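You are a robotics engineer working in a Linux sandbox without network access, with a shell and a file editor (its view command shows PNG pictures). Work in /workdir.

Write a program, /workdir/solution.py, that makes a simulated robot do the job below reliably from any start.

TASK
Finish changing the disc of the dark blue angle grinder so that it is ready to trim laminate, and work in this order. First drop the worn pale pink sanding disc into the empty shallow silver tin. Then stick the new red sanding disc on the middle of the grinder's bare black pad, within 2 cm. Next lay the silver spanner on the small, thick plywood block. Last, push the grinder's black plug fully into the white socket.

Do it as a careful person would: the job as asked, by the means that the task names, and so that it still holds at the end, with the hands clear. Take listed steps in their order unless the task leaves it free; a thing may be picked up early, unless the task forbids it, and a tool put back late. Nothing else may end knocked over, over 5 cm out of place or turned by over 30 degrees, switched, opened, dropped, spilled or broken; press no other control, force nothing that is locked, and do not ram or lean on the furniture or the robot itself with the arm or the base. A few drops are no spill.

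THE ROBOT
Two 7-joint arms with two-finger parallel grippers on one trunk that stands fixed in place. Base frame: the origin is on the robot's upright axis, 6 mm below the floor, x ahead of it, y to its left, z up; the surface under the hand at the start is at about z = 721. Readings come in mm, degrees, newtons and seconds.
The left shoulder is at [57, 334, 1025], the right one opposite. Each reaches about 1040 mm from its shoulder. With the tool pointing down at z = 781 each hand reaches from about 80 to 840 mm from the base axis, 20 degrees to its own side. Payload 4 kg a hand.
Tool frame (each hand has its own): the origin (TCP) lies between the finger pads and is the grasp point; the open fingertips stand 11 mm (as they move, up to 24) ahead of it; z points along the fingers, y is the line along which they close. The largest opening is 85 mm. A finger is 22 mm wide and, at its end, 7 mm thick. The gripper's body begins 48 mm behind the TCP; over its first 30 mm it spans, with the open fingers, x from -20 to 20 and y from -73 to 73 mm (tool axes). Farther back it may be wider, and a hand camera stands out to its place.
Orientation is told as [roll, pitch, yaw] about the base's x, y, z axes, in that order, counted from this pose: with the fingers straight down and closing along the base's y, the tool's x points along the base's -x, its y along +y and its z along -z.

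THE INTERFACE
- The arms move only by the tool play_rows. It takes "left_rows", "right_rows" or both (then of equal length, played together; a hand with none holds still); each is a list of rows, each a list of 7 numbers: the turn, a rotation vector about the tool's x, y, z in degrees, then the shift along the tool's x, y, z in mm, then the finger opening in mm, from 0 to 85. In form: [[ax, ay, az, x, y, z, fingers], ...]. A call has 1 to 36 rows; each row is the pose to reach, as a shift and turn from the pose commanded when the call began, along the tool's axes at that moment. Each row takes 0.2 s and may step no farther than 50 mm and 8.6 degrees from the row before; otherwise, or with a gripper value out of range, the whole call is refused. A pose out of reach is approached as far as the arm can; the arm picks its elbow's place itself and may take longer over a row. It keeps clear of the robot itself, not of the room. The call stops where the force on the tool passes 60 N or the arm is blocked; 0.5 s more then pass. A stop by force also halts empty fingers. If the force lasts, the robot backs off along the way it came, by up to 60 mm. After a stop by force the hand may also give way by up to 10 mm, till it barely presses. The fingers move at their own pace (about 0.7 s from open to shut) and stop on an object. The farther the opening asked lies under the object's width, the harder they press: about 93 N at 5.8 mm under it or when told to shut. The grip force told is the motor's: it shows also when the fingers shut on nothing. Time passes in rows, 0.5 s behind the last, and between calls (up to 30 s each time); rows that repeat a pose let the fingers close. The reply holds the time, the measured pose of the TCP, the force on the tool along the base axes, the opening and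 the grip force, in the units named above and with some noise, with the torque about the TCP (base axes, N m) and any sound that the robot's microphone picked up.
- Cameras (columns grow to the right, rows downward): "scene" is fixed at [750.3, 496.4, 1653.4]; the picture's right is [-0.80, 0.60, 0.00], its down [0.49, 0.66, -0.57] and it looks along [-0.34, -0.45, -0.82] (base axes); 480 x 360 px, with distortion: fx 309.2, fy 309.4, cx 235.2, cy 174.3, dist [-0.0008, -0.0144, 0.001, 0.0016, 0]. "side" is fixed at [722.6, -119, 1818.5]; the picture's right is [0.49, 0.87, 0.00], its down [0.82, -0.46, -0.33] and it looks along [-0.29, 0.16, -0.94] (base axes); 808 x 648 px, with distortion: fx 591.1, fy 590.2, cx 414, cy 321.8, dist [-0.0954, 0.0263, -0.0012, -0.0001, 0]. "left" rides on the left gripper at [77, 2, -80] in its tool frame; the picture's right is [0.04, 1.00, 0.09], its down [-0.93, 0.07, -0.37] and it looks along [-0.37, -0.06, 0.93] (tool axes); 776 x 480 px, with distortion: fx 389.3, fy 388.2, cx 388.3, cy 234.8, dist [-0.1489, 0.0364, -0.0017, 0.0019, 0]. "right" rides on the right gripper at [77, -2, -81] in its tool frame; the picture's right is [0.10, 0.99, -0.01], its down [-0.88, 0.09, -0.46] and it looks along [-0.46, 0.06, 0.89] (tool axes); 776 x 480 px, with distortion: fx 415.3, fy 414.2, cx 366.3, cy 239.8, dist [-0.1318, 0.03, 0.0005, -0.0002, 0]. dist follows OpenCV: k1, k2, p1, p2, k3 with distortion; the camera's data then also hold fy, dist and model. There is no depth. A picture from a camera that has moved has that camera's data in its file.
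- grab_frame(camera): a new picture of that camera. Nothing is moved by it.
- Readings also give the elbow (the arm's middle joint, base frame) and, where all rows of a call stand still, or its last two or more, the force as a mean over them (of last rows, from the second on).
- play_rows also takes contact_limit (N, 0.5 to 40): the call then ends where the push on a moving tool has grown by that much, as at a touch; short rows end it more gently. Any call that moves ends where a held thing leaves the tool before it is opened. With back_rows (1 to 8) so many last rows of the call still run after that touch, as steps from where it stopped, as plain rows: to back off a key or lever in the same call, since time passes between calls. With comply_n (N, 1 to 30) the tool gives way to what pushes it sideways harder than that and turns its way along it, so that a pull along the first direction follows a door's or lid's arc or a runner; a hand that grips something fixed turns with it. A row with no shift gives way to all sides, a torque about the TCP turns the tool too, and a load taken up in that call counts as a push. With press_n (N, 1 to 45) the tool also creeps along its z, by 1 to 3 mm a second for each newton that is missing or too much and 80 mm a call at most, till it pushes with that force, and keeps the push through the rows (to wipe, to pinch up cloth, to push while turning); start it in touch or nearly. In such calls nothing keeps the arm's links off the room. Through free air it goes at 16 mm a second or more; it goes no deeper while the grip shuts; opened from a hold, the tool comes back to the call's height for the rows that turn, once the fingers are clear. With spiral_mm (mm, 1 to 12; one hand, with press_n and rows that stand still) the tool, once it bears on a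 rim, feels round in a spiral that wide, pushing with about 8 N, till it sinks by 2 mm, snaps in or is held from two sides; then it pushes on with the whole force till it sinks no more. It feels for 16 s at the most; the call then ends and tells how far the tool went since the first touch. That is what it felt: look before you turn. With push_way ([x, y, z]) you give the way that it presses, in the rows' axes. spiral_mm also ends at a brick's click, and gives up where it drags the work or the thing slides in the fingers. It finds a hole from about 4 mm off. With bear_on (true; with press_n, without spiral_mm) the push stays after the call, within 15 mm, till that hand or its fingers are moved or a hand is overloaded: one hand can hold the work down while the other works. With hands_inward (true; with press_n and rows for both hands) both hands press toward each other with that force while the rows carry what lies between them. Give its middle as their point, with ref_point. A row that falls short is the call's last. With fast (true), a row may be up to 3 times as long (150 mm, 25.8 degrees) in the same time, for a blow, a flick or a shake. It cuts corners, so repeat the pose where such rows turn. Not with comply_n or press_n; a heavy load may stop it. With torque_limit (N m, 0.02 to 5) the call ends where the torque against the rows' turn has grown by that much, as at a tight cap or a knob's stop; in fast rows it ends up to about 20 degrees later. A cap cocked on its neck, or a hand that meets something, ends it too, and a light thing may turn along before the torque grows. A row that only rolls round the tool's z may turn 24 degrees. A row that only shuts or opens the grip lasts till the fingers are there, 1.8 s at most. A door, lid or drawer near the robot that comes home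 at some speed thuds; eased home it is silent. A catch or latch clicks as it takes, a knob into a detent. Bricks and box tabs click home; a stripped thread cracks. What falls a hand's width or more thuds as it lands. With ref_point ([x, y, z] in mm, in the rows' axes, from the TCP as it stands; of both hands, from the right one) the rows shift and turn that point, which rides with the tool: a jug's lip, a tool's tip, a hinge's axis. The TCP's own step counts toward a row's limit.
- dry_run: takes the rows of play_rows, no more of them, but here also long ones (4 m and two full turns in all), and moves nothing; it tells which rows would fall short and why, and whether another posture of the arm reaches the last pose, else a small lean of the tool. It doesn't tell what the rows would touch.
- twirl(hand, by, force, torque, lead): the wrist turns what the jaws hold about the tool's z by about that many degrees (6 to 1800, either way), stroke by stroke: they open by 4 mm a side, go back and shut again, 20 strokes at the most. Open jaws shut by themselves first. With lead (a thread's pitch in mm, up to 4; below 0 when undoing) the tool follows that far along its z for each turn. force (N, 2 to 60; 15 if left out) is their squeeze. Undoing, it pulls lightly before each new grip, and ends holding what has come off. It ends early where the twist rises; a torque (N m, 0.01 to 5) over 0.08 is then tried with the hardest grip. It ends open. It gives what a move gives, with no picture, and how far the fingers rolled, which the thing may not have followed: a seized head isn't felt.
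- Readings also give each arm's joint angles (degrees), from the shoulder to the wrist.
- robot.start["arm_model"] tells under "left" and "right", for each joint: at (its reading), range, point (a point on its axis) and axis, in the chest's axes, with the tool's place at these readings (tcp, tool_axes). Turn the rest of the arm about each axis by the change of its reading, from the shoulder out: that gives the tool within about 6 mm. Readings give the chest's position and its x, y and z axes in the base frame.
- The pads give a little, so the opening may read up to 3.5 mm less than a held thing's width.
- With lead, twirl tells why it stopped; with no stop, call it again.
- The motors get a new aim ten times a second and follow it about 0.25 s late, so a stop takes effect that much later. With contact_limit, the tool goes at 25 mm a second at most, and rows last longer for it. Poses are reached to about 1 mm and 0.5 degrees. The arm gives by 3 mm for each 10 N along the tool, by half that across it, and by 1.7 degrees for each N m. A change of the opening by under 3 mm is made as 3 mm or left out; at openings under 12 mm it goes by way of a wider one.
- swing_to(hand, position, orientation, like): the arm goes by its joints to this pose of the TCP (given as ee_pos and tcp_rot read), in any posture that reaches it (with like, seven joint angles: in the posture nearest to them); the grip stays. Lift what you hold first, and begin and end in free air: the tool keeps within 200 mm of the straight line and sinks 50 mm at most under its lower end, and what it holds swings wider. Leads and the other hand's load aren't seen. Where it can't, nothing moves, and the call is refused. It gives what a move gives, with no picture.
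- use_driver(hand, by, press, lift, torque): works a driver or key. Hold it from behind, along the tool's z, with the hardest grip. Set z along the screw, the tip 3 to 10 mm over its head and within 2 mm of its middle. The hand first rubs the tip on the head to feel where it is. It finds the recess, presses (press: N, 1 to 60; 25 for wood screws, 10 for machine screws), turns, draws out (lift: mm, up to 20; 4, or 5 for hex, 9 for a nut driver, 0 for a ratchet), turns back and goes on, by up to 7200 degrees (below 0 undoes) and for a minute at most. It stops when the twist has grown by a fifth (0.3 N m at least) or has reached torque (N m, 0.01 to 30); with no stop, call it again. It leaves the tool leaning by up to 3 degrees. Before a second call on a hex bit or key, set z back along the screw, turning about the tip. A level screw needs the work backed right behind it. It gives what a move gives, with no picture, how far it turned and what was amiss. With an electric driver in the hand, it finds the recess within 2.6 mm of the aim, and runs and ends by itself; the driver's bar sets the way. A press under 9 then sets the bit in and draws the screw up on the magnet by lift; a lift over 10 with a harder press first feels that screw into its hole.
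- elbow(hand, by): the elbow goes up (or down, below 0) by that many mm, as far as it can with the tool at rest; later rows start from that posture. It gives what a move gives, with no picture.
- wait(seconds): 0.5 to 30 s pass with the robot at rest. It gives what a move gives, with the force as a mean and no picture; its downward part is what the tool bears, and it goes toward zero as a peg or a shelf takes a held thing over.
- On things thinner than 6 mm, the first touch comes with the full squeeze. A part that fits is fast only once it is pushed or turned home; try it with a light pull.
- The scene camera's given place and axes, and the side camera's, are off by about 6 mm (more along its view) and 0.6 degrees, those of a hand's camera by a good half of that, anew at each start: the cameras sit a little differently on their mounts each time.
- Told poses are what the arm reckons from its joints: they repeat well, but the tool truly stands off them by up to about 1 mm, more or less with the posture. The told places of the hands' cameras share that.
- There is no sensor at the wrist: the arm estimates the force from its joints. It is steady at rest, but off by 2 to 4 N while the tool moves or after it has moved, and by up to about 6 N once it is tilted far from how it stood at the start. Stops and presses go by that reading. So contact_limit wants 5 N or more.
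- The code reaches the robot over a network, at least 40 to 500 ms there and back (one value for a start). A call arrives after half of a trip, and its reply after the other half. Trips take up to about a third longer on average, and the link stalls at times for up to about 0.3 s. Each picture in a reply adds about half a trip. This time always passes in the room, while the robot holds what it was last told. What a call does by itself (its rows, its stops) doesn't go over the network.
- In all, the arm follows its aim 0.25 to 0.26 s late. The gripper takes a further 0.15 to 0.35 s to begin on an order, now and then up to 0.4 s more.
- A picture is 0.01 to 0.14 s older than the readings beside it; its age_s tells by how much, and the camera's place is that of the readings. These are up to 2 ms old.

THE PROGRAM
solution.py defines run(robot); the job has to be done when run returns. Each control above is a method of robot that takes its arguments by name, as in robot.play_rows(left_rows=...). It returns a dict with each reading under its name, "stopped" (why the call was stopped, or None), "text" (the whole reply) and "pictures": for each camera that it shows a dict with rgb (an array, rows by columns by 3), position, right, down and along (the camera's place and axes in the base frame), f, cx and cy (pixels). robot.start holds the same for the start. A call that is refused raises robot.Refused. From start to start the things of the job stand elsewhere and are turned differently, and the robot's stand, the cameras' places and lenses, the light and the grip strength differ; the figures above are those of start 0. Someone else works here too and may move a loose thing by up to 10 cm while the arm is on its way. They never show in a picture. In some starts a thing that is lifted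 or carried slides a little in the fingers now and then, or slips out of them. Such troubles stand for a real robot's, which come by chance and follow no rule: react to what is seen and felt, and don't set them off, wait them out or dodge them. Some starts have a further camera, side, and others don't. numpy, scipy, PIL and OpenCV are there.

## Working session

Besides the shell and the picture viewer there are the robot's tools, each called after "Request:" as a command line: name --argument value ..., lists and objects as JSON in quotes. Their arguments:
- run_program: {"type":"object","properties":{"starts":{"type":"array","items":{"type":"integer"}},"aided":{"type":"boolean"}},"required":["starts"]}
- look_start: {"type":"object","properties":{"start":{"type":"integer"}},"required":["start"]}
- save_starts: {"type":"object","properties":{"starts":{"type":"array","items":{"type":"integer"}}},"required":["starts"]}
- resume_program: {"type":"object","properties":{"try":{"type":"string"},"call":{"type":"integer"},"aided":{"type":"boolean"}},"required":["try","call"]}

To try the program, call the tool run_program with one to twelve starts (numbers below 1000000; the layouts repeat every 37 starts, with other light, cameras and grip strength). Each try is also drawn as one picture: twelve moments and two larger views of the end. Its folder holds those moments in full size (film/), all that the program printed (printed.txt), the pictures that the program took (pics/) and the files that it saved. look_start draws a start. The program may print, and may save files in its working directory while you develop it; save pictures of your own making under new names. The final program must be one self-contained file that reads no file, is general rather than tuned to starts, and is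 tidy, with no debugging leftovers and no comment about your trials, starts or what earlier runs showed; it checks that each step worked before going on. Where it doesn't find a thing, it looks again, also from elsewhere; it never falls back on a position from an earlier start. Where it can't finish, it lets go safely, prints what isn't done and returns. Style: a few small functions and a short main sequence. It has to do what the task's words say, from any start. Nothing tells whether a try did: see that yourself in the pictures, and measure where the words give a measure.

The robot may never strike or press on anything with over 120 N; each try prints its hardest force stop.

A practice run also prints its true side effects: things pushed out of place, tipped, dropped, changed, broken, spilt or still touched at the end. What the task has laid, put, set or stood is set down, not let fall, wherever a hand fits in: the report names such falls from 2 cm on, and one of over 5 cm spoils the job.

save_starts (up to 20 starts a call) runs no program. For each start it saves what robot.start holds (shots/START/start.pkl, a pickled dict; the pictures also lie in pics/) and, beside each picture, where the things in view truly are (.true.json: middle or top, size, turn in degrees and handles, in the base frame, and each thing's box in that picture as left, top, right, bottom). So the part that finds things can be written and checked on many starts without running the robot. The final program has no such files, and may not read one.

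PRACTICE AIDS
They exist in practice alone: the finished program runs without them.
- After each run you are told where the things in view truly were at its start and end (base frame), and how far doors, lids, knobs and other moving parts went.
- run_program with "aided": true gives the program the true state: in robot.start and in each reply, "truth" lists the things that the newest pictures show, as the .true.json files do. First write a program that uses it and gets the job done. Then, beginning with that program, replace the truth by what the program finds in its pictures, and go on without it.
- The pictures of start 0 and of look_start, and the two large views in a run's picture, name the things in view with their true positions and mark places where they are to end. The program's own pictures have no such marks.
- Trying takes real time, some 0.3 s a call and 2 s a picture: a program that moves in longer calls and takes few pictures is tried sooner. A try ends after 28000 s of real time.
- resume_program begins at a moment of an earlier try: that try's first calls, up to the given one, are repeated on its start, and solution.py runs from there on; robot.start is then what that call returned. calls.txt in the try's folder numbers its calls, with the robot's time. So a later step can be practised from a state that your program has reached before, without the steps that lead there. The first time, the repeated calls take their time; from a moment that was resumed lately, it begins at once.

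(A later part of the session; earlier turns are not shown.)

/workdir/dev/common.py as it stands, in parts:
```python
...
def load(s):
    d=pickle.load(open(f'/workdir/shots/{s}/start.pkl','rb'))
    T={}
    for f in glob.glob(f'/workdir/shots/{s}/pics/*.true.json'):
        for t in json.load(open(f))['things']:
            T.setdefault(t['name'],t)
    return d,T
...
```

```bash
cd /workdir && cat src/f_steps.py
```

```text
# ---------------------------------------------------------------- handling

HOVER = 18.0    # from this height the fingertips feel their way down, mm
DRAW = 14.0     # how much deeper the second hold on a disc is, mm


def edge_on(arm, place, way, pitch):
    """The pose with the fingers one above the other, pointing along a bearing and down by pitch."""
    return pose_at(place, way + 90 * arm.side, 90 - pitch, way)


def downward(arm, place, *yaws, rolls=(0, -10, 10, -20, 20)):
    """Poses that stand the fingertips on a place, either way round, upright or leaning, each with its cost."""
    for yaw, half_turn, pitch, roll in itertools.product(yaws, (0, 180), range(-48, 49, 12), rolls):
        axes = turn(UP * (yaw + half_turn)) @ turn([roll, 0, 0]) @ turn([0, pitch, 0]) @ FINGERS_DOWN
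        tips = place + np.abs(axes[2]) @ [11, arm.width / 2 + 6, 0] * UP
        pose = by_point(pose_from(tips, axes, arm.side * 130))
        yield 1.5 * abs(pitch) + 2.5 * abs(roll) + abs(pose[5] - arm.pose[5]) / 40, pose


def hovering(choices, extra=0):
    return [(cost + extra, [shifted(pose, 90 * UP), shifted(pose, HOVER * UP)]) for cost, pose in choices]


def land(arm, low):
    """Feel for the surface under a hovering pose, more firmly if noise in the force stops the tool too soon."""
    for force in (6, 8, 10):
        touched = arm.touch(low, force) or arm.touch(shifted(low, -(HOVER + 12) * UP), force)
        log("land", touched, round(low[2] - HOVER - arm.pose[2], 1))
        if arm.load and arm.width < 0.4:
            raise Trouble(f"the {arm.load.kind.name} slipped out")
        if touched and abs(low[2] - HOVER - arm.pose[2]) < 10:
            return
    raise Trouble("the fingers did not land where they should")


def reach_over(shop, arm, place, shift, *yaws, **limits):
    """Bring the shut fingertips above a place from which they are to move on by shift; give the three poses."""
    arm.grip(0)
    return shop.travel(arm, [(cost, [shifted(pose, 60 * UP), pose, shifted(pose, shift)])
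                             for cost, pose in downward(arm, place, *yaws)], **limits)


def press_on(shop, arm, place, force):
    """Press on a place with the shut fingertips."""
    arm.grip(0)
    above, low = shop.travel(arm, hovering(downward(arm, place, 0, 60, 120)))
    land(arm, low)
    arm.go(shifted(arm.pose, 1.5 * UP))
    arm.press(force, [arm.pose] * 10)
    log("pressed", (arm.pose - low).round(1))
    arm.go(above)


def centred(thing, arm):
    """A thing in the tool's frame, once the fingers have shut on it."""
    load = thing.into_tool(arm.pose)
    return load._replace(place=load.place * [1, 0, 1])


def grasp(arm, load, least, most):
    arm.taken_from = arm.opening
    arm.grip(0)
    if not least < arm.width < most:
        raise Trouble(f"the fingers missed the {load.kind.name}")
    arm.load, arm.taken_at = load, arm.pose


def release(shop, arm, opening):
    shop.things[arm.load.kind] = arm.load.from_tool(arm.pose)
    arm.load = None
    arm.grip(opening)


# ------------------------------------------------------------------- discs

def take_disc(shop, arm, kind):
    """Pinch the disc where it overhangs, tipping it up about its far edge; draw it out and take a deeper hold."""
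    def plan(disc):
        under = [post for post in shop.obstacles(arm, kind) if abs(post[3] - disc.place[2]) < 10]
        for way, pitch in itertools.product(range(-80, 91, 10), (5, 10, 14)):
            edge = disc.place - disc.radius * heading(way)
            depth = min(14, gaps(edge + np.outer([-11, 0, 11], heading(way + 90)), under).min() - 1.5)
            if depth > 5:
                rise = (2 * disc.radius - depth) * np.sin(np.radians(pitch)) + 2
                pinch = by_point(edge_on(arm, edge + depth * heading(way), way, pitch), [0, arm.side * rise, TIP])
                before = shifted(pinch, -45 * heading(way))
                yield 12 * (14 - depth) + 3 * pitch, [shifted(before, 110 * UP), before, pinch, shifted(pinch, 60 * UP)]

    _, before, pinch, lifted = shop.approach(arm, kind, plan, 45)
    disc, way = shop.things[kind], unit((pinch - before)[:3])
    arm.opening = opening = 2 * (by_point(pinch, -TIP * UP)[2] - disc.place[2]) + 20
    arm.go(before)
    arm.go(pinch, step=8)
    far_edge = (disc.place + disc.radius * way - pinch[:3]) @ axes_of(pinch)[:, 2]
    load = disc._replace(place=(far_edge - disc.radius) * UP, axes=turn([90, 0, 0]))
    grasp(arm, load, 0.4, 5)
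    arm.go(shifted(pinch, -DRAW * way), step=5)
    release(shop, arm, opening - 8)
    arm.go(pinch, step=5)
    grasp(arm, load._replace(place=load.place - DRAW * UP), 0.4, 5)
    arm.go(lifted, step=12)


def drop_disc(shop, arm):
    """Stand the disc steeply in the tin, near its far wall, and let it fall flat."""
    def plan(tin):
        for way, pitch in itertools.product(range(-75, 76, 15), (60, 50)):
            edge = np.r_[tin.place[:2], shop.bench + 17] + (tin.radius - 20) * heading(way)
            pose = by_point(edge_on(arm, edge, way, pitch), arm.load.place + arm.load.radius * UP)
            yield abs(way) / 10 + 2 * (60 - pitch), [shifted(pose, 65 * UP), pose]

    above, low = shop.approach(arm, TIN, plan)
    if arm.touch(low) or not has_stayed(shop.things[TIN], [shop.look(arm)]):
        arm.go(above)
        if apart(shop.things[TIN], shop.inspect(arm, TIN)) > 5:
            raise Trouble("the tin has been moved")
        above, low = shop.travel(arm, plan(shop.things[TIN]))
        arm.touch(low)
    release(shop, arm, 40)
    arm.go(above)


def in_tin(shop, arm, disc):
    if apart(disc, shop.things[TIN]) > 130 or disc.place[2] > shop.bench + 35:
        return False
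    return apart(disc, shop.recheck(arm, TIN)) < 35


def lay_disc(shop, arm):
    """Set the disc's far edge on the pad, open the fingers and tip them till its near edge slides off the lower one."""
    radius, opening = arm.load.radius, 40

    def plan(pad):
        for way, pitch, steep, aside in itertools.product(range(-70, 51, 10), (25, 32, 40), (58, 48), (0, 60)):
            far = pad.place + (radius - max(2, pitch - 30)) * heading(way)
            landed = by_point(edge_on(arm, far + 6 * UP, way, pitch), arm.load.place + radius * UP)
            near = pad.place - (radius - 8) * heading(way)
            tipped = by_point(edge_on(arm, near + 10 * UP, way, steep), [0, arm.side * opening / 2, TIP])
            out, rise = shifted(tipped, -30 * heading(way)), 70 * UP + aside * heading(way + 90 * arm.side)
            yield (abs(way + 10) / 4 + pitch - 25 + 5 * (58 - steep) + aside / 6,
                   [shifted(landed, rise), landed, tipped, out, shifted(out, rise + 30 * UP)])

    above, landed, tipped, out, away = shop.approach(arm, PAD, plan)
    log("lay", "pitch %.0f steep %.0f" % (90 - np.hypot(*landed[3:5]), 90 - np.hypot(*tipped[3:5])))
    arm.go(landed + (above - landed) / 6, step=20)
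    arm.go(landed, step=4)
    release(shop, arm, opening)
    arm.go(*np.linspace(landed, tipped, 12), out, step=4)
    arm.go(away)


def on_pad(shop, arm, disc):
    pad = shop.things[PAD]
    log("on pad", (disc.place - pad.place).round(1))
    return apart(disc, pad) < pad.radius and abs(disc.place[2] - pad.place[2]) < 12


def nudge_disc(shop, arm):
    """Push the disc's overhanging edge in with the shut fingertips, stopping just short of the pad."""
    disc, pad = shop.things[NEW], shop.things[PAD]
    way = bearing(pad.place - disc.place)
    above, start, end = reach_over(shop, arm, disc.place - (disc.radius + 26) * heading(way) - 9 * UP,
                                   (apart(disc, pad) + 13) * heading(way), way, but=(NEW, PAD))
    arm.go(start, step=12)
    arm.touch(end, 8)
    arm.go(start, above, step=12)


def centre_disc(shop, arm):
    """Nudge the disc to the middle. Where the pad's rim still shows as before, the grinder has slid along."""
    pad = shop.things[PAD]
    disc = laid = shop.things[NEW]
    with contextlib.suppress(NoWay):
        for _ in range(3):
            if apart(disc, pad) > 12:
                nudge_disc(shop, arm)
                disc = shop.inspect(arm, NEW)
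    dragged = rim_under(disc, [pad._replace(place=pad.place + disc.place - laid.place)], shop.views)
    log("centred", round(apart(disc, pad)), round(apart(disc, dragged)), round(dragged.support, 2))
    if apart(disc, dragged if dragged.support > 0.28 else pad) > 19.5:
        raise Trouble("the disc is not in the middle of the pad")


# ----------------------------------------------------------------- spanner

def room(shop, arm, points):
    """How far points beside the spanner are from all that stands higher than it."""
    return gaps(points, [post for post in shop.obstacles(arm) if post[3] > shop.things[SPANNER].place[2] + 3]).min(-1)


def spanner_pushes(shop, arm, least_gain):
    """Pushes at the spanner's middle, near an end or endways: how much nearer and more in the open
    each would leave it, its bearing, its length and where it starts."""
    def merit(middle):
        up_the_arm = UP + 0.5 * unit(arm.pivots[1] - middle)
        beside, *overhead = room(shop, arm, middle + np.outer([0, 120, 200, 280], up_the_arm))
        return 3 * min(beside, 50) + 1.5 * min(*overhead, 90) - np.linalg.norm(middle * [1, 3, 0])

    spanner, spots = shop.things[SPANNER], np.linspace(-75, 75, 7)
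    line = spanner.place + np.outer(spots, spanner.axes[:, 0])
    pushes = [(0, 0), (0, 180), *itertools.product((0, -55, 55), (90, -90))]
    for (lever, aslant), far in itertools.product(pushes, (45, 80)):
        way, run_up = bearing(spanner.axes[:, 0]) + aslant, 30 if aslant % 180 else 106
        start = spanner.place + spanner.scale * (lever * spanner.axes[:, 0] - run_up * heading(way))
        moved = line + np.outer((3000 + lever * spots) / (3000 + lever ** 2), far * heading(way))
        before, after = room(shop, arm, [line, moved])
        gain = merit(moved[3]) - merit(line[3])
        free = room(shop, arm, start) > 16 and (after > np.minimum(before - 5, 15)).all()
        if free and gain > least_gain and spanner.place[2] < shop.bench + 12:
            yield gain, way, far + 10, start


def push_spanner(shop, arm):
    """Push the spanner to a better place with the shut fingertips, less choosy each time; tell whether it could."""
    shop.spanner_budget += 50
    pushes = spanner_pushes(shop, arm, max(90 - shop.spanner_budget / 2.5, -20))
    for gain, way, far, start in sorted(pushes, key=lambda push: -push[0]):
        with contextlib.suppress(NoWay):
            above, low, _ = reach_over(shop, arm, start + (HOVER - SPANNER.height) * UP, far * heading(way),
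                                       way, way + 90, budget=shop.spanner_budget + gain - 30)
            log("push", np.round(start), (far * heading(way)).round(), "gain", round(gain))
            land(arm, low)
            arm.go(shifted(arm.pose, 1.5 * UP))
            arm.touch(shifted(arm.pose, far * heading(way)), 8)
            arm.go(above)
            return True
    return False


def take_spanner(shop, arm, kind):
    """Feel for the bench with the fingers astride the shank, then shut them."""
    def plan(spanner):
        for along in (0, -25, 25, -45, 45):
            spot = spanner.place + along * spanner.axes[:, 0] - SPANNER.height * UP
            if room(shop, arm, spot) > 28:
                yield from hovering(downward(arm, spot, bearing(spanner.axes[:, 0]), rolls=(0, -3, 3)), abs(along))

    above, low = shop.approach(arm, kind, plan, 32, shop.spanner_budget)
    land(arm, low)
    grasp(arm, centred(shop.things[kind], arm), 2, 24)
    arm.go(above, step=15)


def lay_spanner(shop, arm):
    """Set the spanner down on the middle of the block, if possible level and along it."""
    def holds(block):
        for aslant, roll, pitch in itertools.product(range(0, 360, 15), (0, -12, 12, -24, 24), (0, -7, 7)):
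            axes = block.axes @ turn([0, 0, aslant]) @ turn([roll, pitch, 0]) @ arm.load.axes.T
            pose = pose_from(block.place + (SPANNER.height + abs(pitch) / 2) * UP, axes, arm.side * 130)
            cost = abs(wrap(aslant, 180)) / 3 + 2 * abs(roll) + 4 * abs(pitch) + abs(pose[5] - arm.pose[5]) / 15
            yield cost, by_point(pose, arm.load.place)

    above, low = shop.approach(arm, BLOCK, lambda block: hovering(holds(block)))
    land(arm, low)
    arm.go(shifted(arm.pose, 1.5 * UP))
    release(shop, arm, 35)
    arm.go(above)


def on_block(shop, arm, spanner):
    if apart(spanner, shop.things[BLOCK]) > 130 or spanner.place[2] < shop.bench + 12:
        return False
    block = shop.recheck(arm, BLOCK)
    log("on block", ((spanner.place - block.place) @ block.axes).round(1))
    return (np.abs((spanner.place - block.place) @ block.axes[:, :2]) < np.multiply([40, 25], block.scale)).all()


# -------------------------------------------------------------------- plug

def over_socket(socket, load, pose):
    """Tool poses that hold the plug's pins just above the holes, each with how far it twists the cord."""
    for flip in (1, -1):
        axes = socket.axes * [flip, flip, 1] @ load.axes.T
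        over = by_point(pose_from(socket.place + (30 * load.scale + 7) * UP, axes, pose[5]), load.place)
        yield abs(over[5] - pose[5]), over


def take_plug(shop, arm, kind):
    """Grip the plug across its width, in such a way that the arm can also bring it upright over the socket."""
    def plan(plug):
        pitches, rolls = (0, -15, 15, -30, 30, -45, 45), (0, -12, 12, -24, 24)
        for half_turn, pitch, roll in itertools.product((0, 180), pitches, rolls):
            axes = plug.axes @ turn([0, roll, 0]) @ turn([pitch, 0, 0]) @ turn([0, 0, 90 + half_turn]) @ FINGERS_DOWN
            tips = plug.place + (11 * abs(heading(pitch)[1]) - 7 * plug.scale) / heading(pitch)[0] * -axes[:, 2]
            pose = by_point(pose_from(tips, axes, arm.side * 130))
            back, lifted = shifted(pose, -45 * axes[:, 2]), at_height(pose, shop.bench + 170)
            for twist, over in over_socket(shop.things[SOCKET], plug.into_tool(pose), pose):
                cost = abs(pitch) + 2 * abs(roll) + twist / 4 + np.linalg.norm(pose[3:5]) / 2
                yield cost, [shifted(back, 70 * UP), back, pose, lifted, shifted(over, 60 * UP), over]

    if apart(shop.things[kind], shop.things[SOCKET]) > 60:
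        shop.inspect(arm, SOCKET)
    _, back, pose, lifted, _, _ = shop.approach(arm, kind, plan, 50 * shop.scale)
    arm.go(back, step=20)
    arm.touch(pose)
    plug = shop.things[kind]
    grasp(arm, centred(plug, arm), 29 * plug.scale, 43 * plug.scale)
    arm.go(lifted, step=15)
    while shop.snags:
        unhook_cord(shop, arm, shop.snags.pop())


def unhook_cord(shop, arm, stand):
    """Carry the plug high over a tin and round its far side, so that the cord comes off it."""
    way = stand.place + [[0, 0, 170], [80, -30, 170], [30, -140, 170]]
    with contextlib.suppress(NoWay):
        arm.go(*shop.travel(arm, [(1 - lean, [np.r_[place, arm.pose[3:] * [lean, lean, 1]] for place in way])
                                  for lean in (1, 0)]), step=20)


def as_held(arm):
    """The plug in the tool's frame. The grip turns a skewed one flat, and the opening tells how far."""
    plug = arm.load
    skew = np.degrees(np.cross(plug.axes[:, 0], [0, np.sign(plug.axes[1, 0]), 0]))
    left_over = 3.2 * max(arm.width / plug.scale - 35, 0) / (np.linalg.norm(skew) + 0.1)
    log("as held", skew.round(1), arm.width, round(plug.scale, 3), round(left_over, 2))
    return plug._replace(axes=turn(skew * max(1 - left_over, 0)) @ plug.axes)


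def rocking(arm, over):
    """Poses that straighten the plug about its pins and then rock it round a little."""
    pins = arm.load.place - 20 * arm.load.axes[:, 2]
    leans = 4 * np.sin(np.linspace(-1, np.pi, 36)).clip(0)[:, None] * heading(30 * np.arange(36))
    return [by_point(np.r_[by_point(arm.pose, -pins)[:3], over[3:] + lean], pins) for lean in leans]


def insert(arm, over):
    """Feel the pins into the holes and push till the plug snaps home; tell whether they went in."""
    arm.go(over, step=10)
    arm.go(over)
    reply = arm.press(15, [arm.pose] * 5, spiral_mm=7)
    snap = reply.get("heard")
    log("spiral", (arm.pose - over).round(1))
    if reply["stopped"] or over[2] - arm.pose[2] > 11:
        snap = arm.press(45, [arm.pose] * 12).get("heard") or snap
        log("press", (arm.pose - over).round(1))
    if not snap and over[2] - arm.pose[2] > 13:
        snap = arm.press(45, rocking(arm, over)).get("heard")
        log("rock", (arm.pose - over).round(1))
        snap = snap or arm.press(45, [arm.pose] * 14, comply_n=3).get("heard")
        log("comply", (arm.pose - over).round(1))
    if not snap:
        if over[2] - arm.pose[2] < 17:
            arm.go(at_height(arm.pose, over[2]), step=10)
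            return False
        arm.play([shifted(arm.pose, -4 * UP)] * 4)
        log("TROUBLE", "no snap")
    arm.press(2, [arm.pose] * 4)
    return True


def push_plug(shop, arm):
    """Insert the plug as it is held, or else tipped either way, since it may have turned between the fingers.
    A skewed grip can hold it short of home, so it gets a last push on its back."""
    for tilt in (0, -9, 9):
        plug = as_held(arm)
        overs = over_socket(shop.things[SOCKET], plug._replace(axes=turn([0, tilt, 0]) @ plug.axes), arm.pose)
        above, over = shop.travel(arm, [(twist, [shifted(over, 40 * UP), over]) for twist, over in overs])
        log("in hand", shop.look(arm) and 0, arm.load.from_tool(arm.pose).place.round(1))
        if insert(arm, over):
            release(shop, arm, 60)
            arm.go(shifted(above, 40 * UP))
            return press_on(shop, arm, shop.things[SOCKET].place + 25 * plug.scale * UP, 45)
        arm.go(above)
    put_back(shop, arm)
    raise Trouble("the pins did not find the holes")


def in_socket(shop, arm, plug):
    off = plug.place - shop.things[SOCKET].place
    log("in socket", off.round(1), plug.axes[:, 2].round(2))
    return np.linalg.norm(off[:2]) < 5 and off[2] < 15.3 * plug.scale


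# ----------------------------------------------------------------- the job

def put_back(shop, arm):
    """Set the load down where it was taken."""
    pose = arm.taken_at
    if np.abs(at_height(arm.pose - pose, 0)).max() > 5:
        shop.travel(arm, [(0, [shifted(pose, 70 * UP)])])
    arm.touch(pose)
    release(shop, arm, arm.taken_from + 8)
    away = by_point(pose, 45 * UP)
    arm.haven = shifted(away, 70 * UP)
    arm.go(away, arm.haven, step=15)


def back_off(shop, arm):
    """After trouble: note a lost load, free the fingers and return to free air."""
    if arm.load:
        arm.grip(0)
        if arm.width < 0.4:
            release(shop, arm, 45)
    else:
        arm.grip(np.clip(arm.width + 5, 45, WIDE))
    if arm.haven is not None:
        arm.go(arm.haven, step=15)


def recover(shop, arm, kind, trouble):
    """Get ready for another try; give the arm that is to make it."""
    back_off(shop, arm)
    if not isinstance(trouble, NoWay):
        return arm
    if arm.load:
        put_back(shop, arm)
    return arm if kind is SPANNER and shop.views and push_spanner(shop, arm) else shop.other(arm)


def bring(shop, arm, kind, take, put, arrived):
    """Take a thing and put it in its place, till it is seen there; give the arm that saw it."""
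    why = None
    for tries_left in range(11, -1, -1):
        try:
            if why:
                arm, why = recover(shop, arm, kind, why), None
            if not arm.load:
                shop.park(shop.other(arm))
                if arrived(shop, arm, shop.inspect(arm, kind)):
                    return arm
                if not tries_left:
                    break
                take(shop, arm, kind)
            put(shop, arm)
        except (Trouble, shop.robot.Refused) as trouble:
            why = trouble
            log("TROUBLE", kind.name, why)
    back_off(shop, arm)
    raise Trouble(why or f"the {kind.name} did not get there")


def bin_worn_disc(shop):
    far = np.linalg.norm((shop.things[TIN].place - shop.left.pivots[1])[:2]) > 820
    bring(shop, shop.right if far else shop.left, WORN, take_disc, drop_disc, in_tin)


def fit_new_disc(shop):
    arm = bring(shop, shop.left, NEW, take_disc, lay_disc, on_pad)
    centre_disc(shop, arm)
    press_on(shop, arm, shop.things[NEW].place, 35)


def put_spanner_away(shop):
    shop.park(shop.left)
    bring(shop, shop.left, SPANNER, take_spanner, lay_spanner, on_block)


def plug_in(shop):
    bring(shop, shop.right, PLUG, take_plug, push_plug, in_socket)


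def stand_clear(shop):
    for arm in shop.arms:
        with contextlib.suppress(Trouble, shop.robot.Refused):
            if arm.load:
                put_back(shop, arm)
            if shop.things:
                shop.park(arm)


STEPS = [("finding the things", Shop.survey), ("worn disc into the tin", bin_worn_disc),
         ("new disc onto the pad", fit_new_disc), ("spanner onto the block", put_spanner_away),
         ("plug into the socket", plug_in)]


def run(robot):
    shop = Shop(robot)
    for index, (_, step) in enumerate(STEPS):
        try:
            step(shop)
        except Exception as trouble:
            print(f"Not done: {', '.join(name for name, _ in STEPS[index:])} ({trouble}).")
            break
    stand_clear(shop)
```

View /workdir/runs/085_start209/film.png

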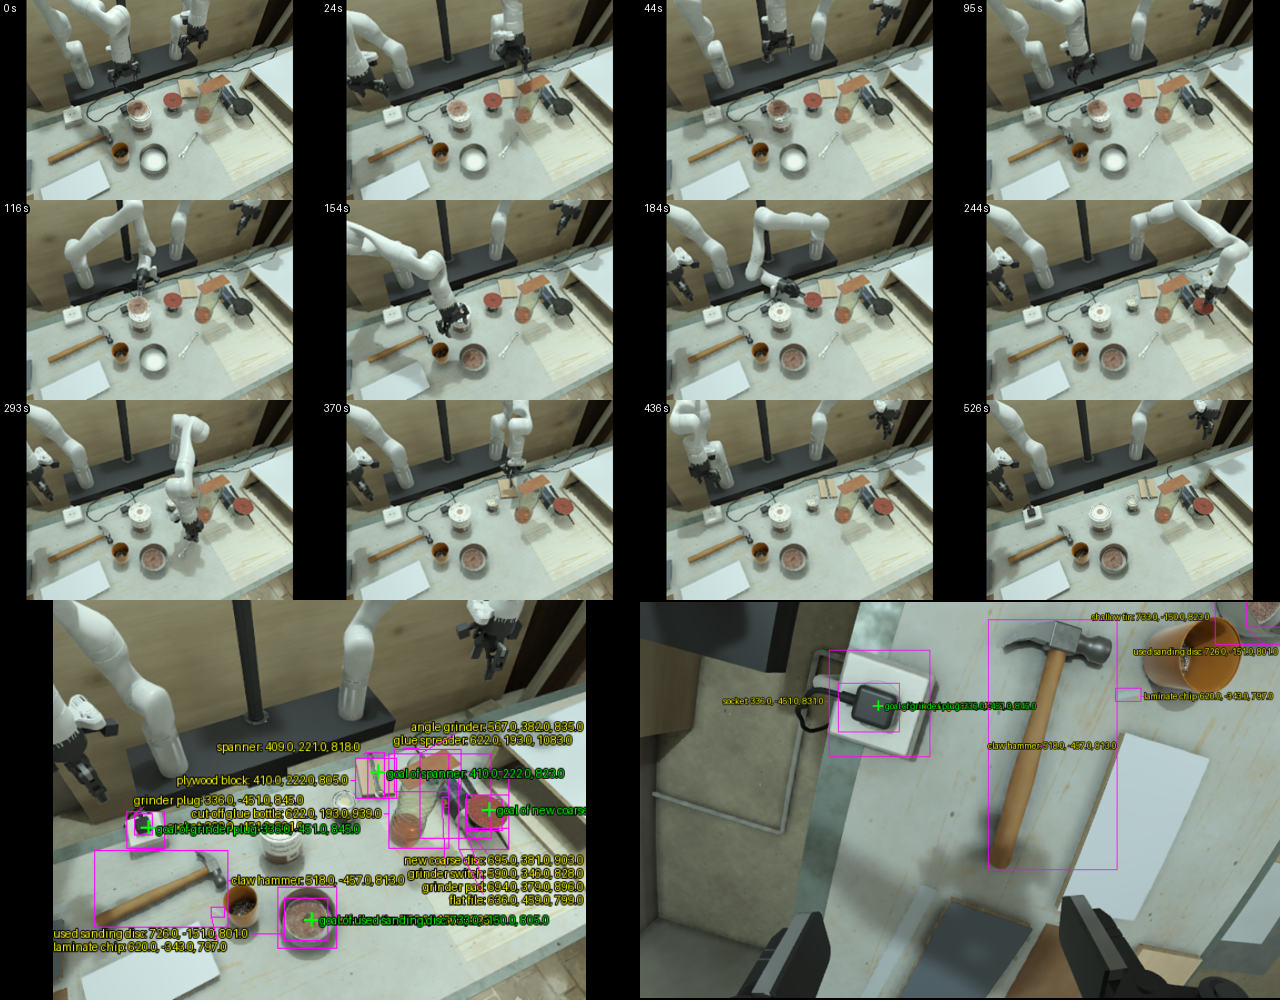

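```bash
cd /workdir && ls runs/085_start209/film runs/085_start209/pics | head -150; cat runs/085_*/printed.txt; cat dev/pics.py dev/ends.py dev/resume.py dev/build.py; python3 dev/ends.py 3 '085*'
```

```text
runs/085_start209/film:
00_0s.png
01_24s.png
02_44s.png
03_95s.png
04_116s.png
05_154s.png
06_184s.png
07_244s.png
08_293s.png
09_370s.png
10_436s.png
11_526s.png

runs/085_start209/pics:
000_left.json
000_left.png
000_right.json
000_right.png
000_scene.json
000_scene.png
000_side.json
000_side.png
010_left.json
010_left.png
012_left.json
012_left.png
015_left.json
015_left.png
017_left.json
017_left.png
020_left.json
020_left.png
022_left.json
022_left.png
025_left.json
025_left.png
027_left.json
027_left.png
030_left.json
030_left.png
032_right.json
032_right.png
034_right.json
034_right.png
037_right.json
037_right.png
039_right.json
039_right.png
042_right.json
042_right.png
044_right.json
044_right.png
047_right.json
047_right.png
049_right.json
049_right.png
052_right.json
052_right.png
055_right.json
055_right.png
057_right.json
057_right.png
060_right.json
060_right.png
064_right.json
064_right.png
076_right.json
076_right.png
079_right.json
079_right.png
085_right.json
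085_right.png
087_right.json
087_right.png
090_right.json
090_right.png
094_left.json
094_left.png
096_left.json
096_left.png
098_left.json
098_left.png
102_left.json
102_left.png
115_left.json
115_left.png
124_left.json
124_left.png
127_left.json
127_left.png
129_left.json
129_left.png
143_left.json
143_left.png
146_left.json
146_left.png
148_left.json
148_left.png
163_left.json
163_left.png
165_left.json
165_left.png
167_left.json
167_left.png
170_left.json
170_left.png
172_left.json
172_left.png
174_left.json
174_left.png
178_left.json
178_left.png
185_left.json
185_left.png
194_left.json
194_left.png
196_left.json
196_left.png
198_left.json
198_left.png
201_right.json
201_right.png
204_right.json
204_right.png
206_right.json
206_right.png
208_right.json
208_right.png
210_right.json
210_right.png
212_right.json
212_right.png
215_right.json
215_right.png
218_right.json
218_right.png
242_right.json
242_right.png
244_right.json
244_right.png
247_right.json
247_right.png
249_right.json
249_right.png
import sys
from common import *
run=sorted(glob.glob(f'/workdir/runs/*_start{sys.argv[1]}' if '_' not in sys.argv[1] else '/workdir/runs/%03d_start%d'%tuple(map(int,sys.argv[1].split('_')))))[-1]
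fs=[f for f in sorted(glob.glob(run+'/pics/*.png')) if not os.path.basename(f).startswith('000')]
idx=[i for a in sys.argv[2].split(',') for i in (range(int(a.split('-')[0]),int(a.split('-')[1])+1) if '-' in a else [int(a)]) if i<len(fs)]
cols=int(sys.argv[3]) if len(sys.argv)>3 else 3
print(run,len(fs),'pictures'); w=min(776,1560//cols)
sheet([cv2.imread(fs[i])[:,:,::-1] for i in idx],cols,'/tmp/a.png',[f'{i}:'+os.path.basename(fs[i])[:-4] for i in idx],(w,w*480//776))
# first and last film frames of runs, side by side
import sys,glob,cv2,numpy as np
T=[]
for pat in sys.argv[2:]:
  for d in sorted(glob.glob('/workdir/runs/'+pat)):
    fs=sorted(glob.glob(d+'/film/*.png'))
    a,b=cv2.imread(fs[0]),cv2.imread(fs[-1])
    h,w=a.shape[:2]
    t=np.hstack([cv2.resize(x[int(h*.27):int(h*.98),int(w*.08):int(w*.95)],(325,200),interpolation=cv2.INTER_AREA) for x in(a,b)])
    cv2.putText(t,d.split('/')[-1],(2,14),0,.5,(0,255,255),1); T.append(np.pad(t,((2,2),(3,3),(0,0))))
c=int(sys.argv[1]); T+=[0*T[0]]*(-len(T)%c)
cv2.imwrite('/tmp/a.png',np.vstack([np.hstack(T[i:i+c]) for i in range(0,len(T),c)])); print(a.shape)
# resume.py RUN_START PIC body.txt : builds a solution.py with restore(robot) giving the Shop as at that picture
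from lab import *
import subprocess
r,i,body=sys.argv[1],int(sys.argv[2]),sys.argv[3]
S=meta(r); p=S[i]
L=lambda x:x.tolist() if hasattr(x,'tolist') else [L(a) for a in x] if isinstance(x,(tuple,list)) else x
err={q['hand']:L(q['err']) for q in S if q['bench']}
T=p['truth']; stands=p.get('stands') or {k:(top(T[n]),np.eye(3),T[n]['size'][0]/98,0) for k,n in(('worn disc','wood stain tin'),('new disc','small wax polish tin')) if n in T}
open('/tmp/res.txt','w').write(f'''

def restore(robot):
    K={{k.name:k for k in globals().values() if isinstance(k,Kind)}}
    mk=lambda n,t: Thing(K[n],np.array(t[0]),np.array(t[1]),t[2],t[3])
    shop=Shop(robot); shop.bench={float(p['bench'])}
    shop.things={{K[n]:mk(n,t) for n,t in {({n:L(t) for n,t in p['things'].items()})}.items()}}
    shop.stands={{K[n]:mk(n,t) for n,t in {({n:L(t) for n,t in stands.items()})}.items()}}
    shop.scale=shop.things[PAD].scale
    for a in shop.arms:
        a.camera_error=np.array({err}.get(a.hand,[0]*6)); st={({h:L(v) for h,v in p['arms'].items()})}[a.hand]
        a.pose[5]=st[0][5]+wrap(a.pose[5]-st[0][5]); a.opening=min(85,a.width)
        if st[2]: a.load=mk(st[3],st[2]); a.taken_at=np.array(st[5]); a.opening=0
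    return shop
'''+open(body).read())
subprocess.run(['python3','build.py','/tmp/res.txt'])
import glob,sys,re
s=''.join(open(f).read() for f in sorted(glob.glob('/workdir/src/[a-z]_*.py')))
if 'final' in sys.argv: s=''.join(l for l in s.splitlines(True) if not (l.strip().startswith('log(') or l.rstrip().endswith('# log')))
else: s+=open('/workdir/dev/logging.txt').read()+''.join(open(f).read() for f in sys.argv[1:])
compile(s,'s','exec'); open('/workdir/solution.py','w').write(s); print(len(s.splitlines()),'lines')
(400, 640, 3)
```

View /tmp/a.png

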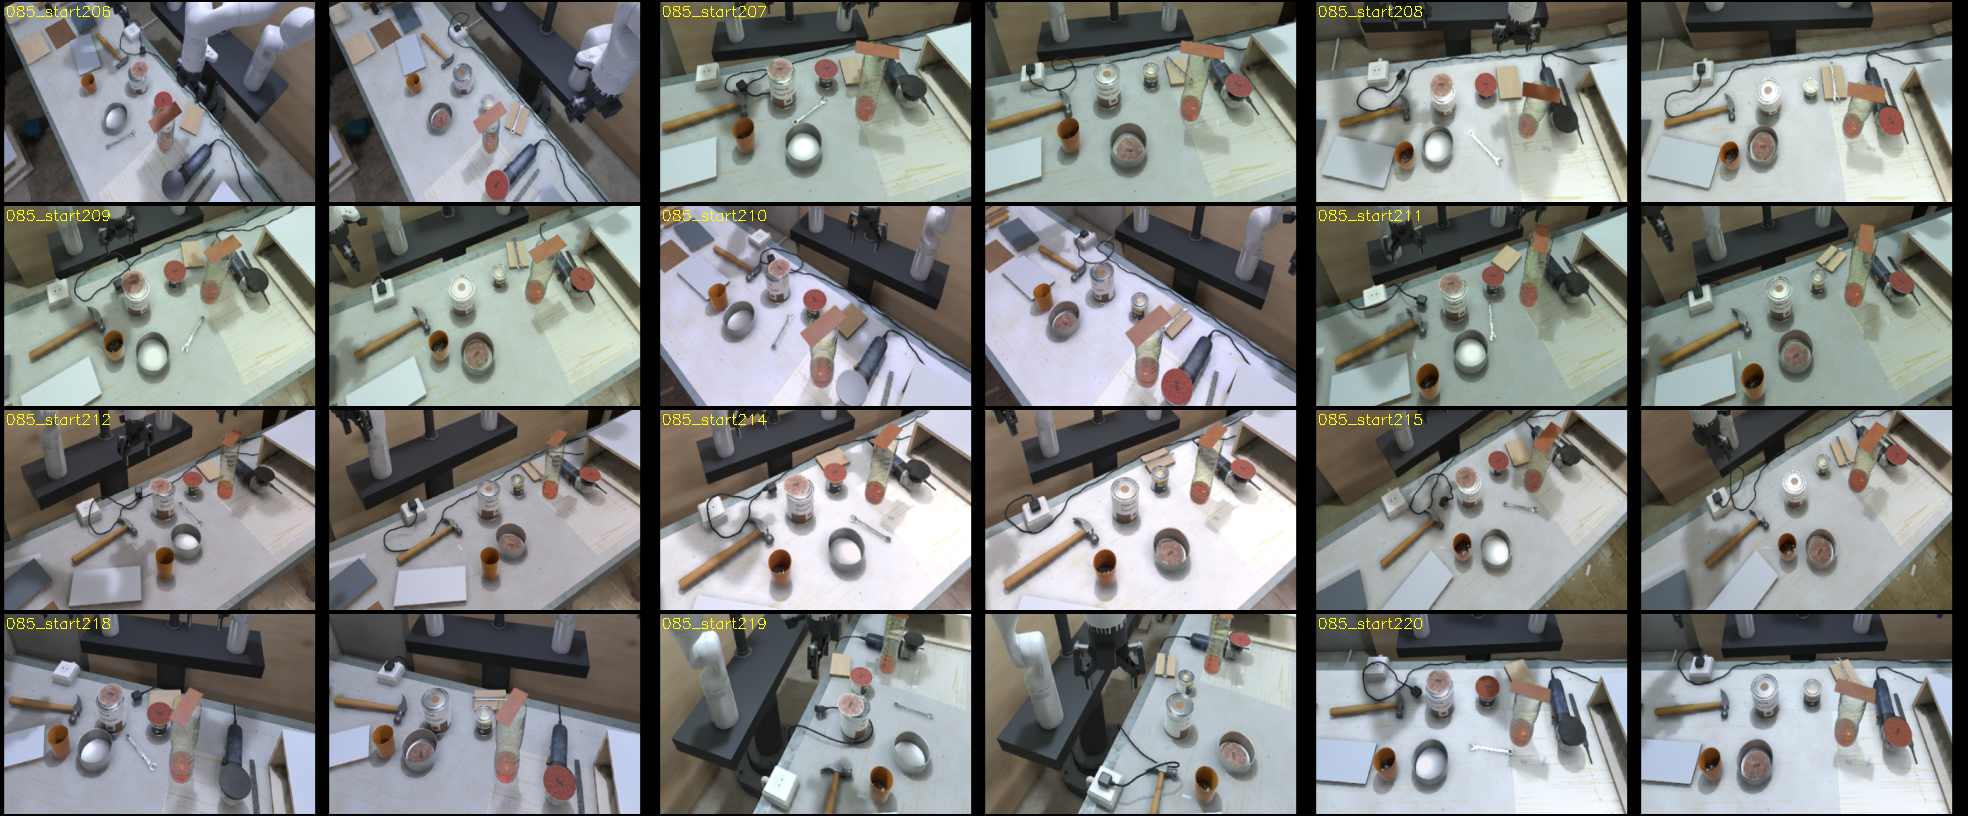

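```bash
cd /workdir && grep -rl -i "spindle" --include=*.json shots | head -3; f=$(grep -rl -i "spindle" --include=*.json shots | head -1); python3 - <<'E'
import json,glob
n=0
for f in sorted(glob.glob('/workdir/shots/*/pics/*.true.json')):
    T=json.load(open(f))
    T=T if isinstance(T,list) else T.get('things',T)
    s=json.dumps(T)
    if 'spindle' in s.lower():
        n+=1
        if n<3:
            for t in T:
                if 'grinder' in json.dumps(t).lower() or 'spindle' in json.dumps(t).lower(): print(f[-40:],t)
print(n)
f=sorted(glob.glob('/workdir/shots/24/pics/*scene*.true.json'))[0]
T=json.load(open(f))
for t in (T if isinstance(T,list) else T.get('things')):
    if 'grinder' in json.dumps(t).lower(): print(t)
E
```

```text
0
{'name': 'grinder pad face', 'top': [694.0, 379.0, 902.0], 'size': [110.0, 110.0], 'yaw': 89.0}
{'name': 'grinder plug', 'centre': [394.0, -192.0, 819.0], 'size': [38.0, 42.0, 45.0], 'yaw': 171.0, 'tilt': 8, 'foot_top_z': [793.0, 844.0], 'box': [166, 169, 181, 184]}
{'name': 'grinder cord', 'centre': [341.0, 310.0, 801.0], 'corners': [[324.0, 1012.0, 799.0], [296.0, -360.0, 801.0], [399.0, -356.0, 800.0], [356.0, 1012.0, 799.0]], 'top_z': 838.0, 'box': [113, 99, 491, 194]}
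{'name': 'grinder switch', 'centre': [590.0, 346.0, 828.0], 'handles': [[596.0, 342.0, 828.0]], 'moves': 'slides', 'axis': [1.0, -0.03, 0.0], 'now': 0.0, 'shut_open': [0.0, 12.0], 'box': [357, 188, 362, 198]}
```

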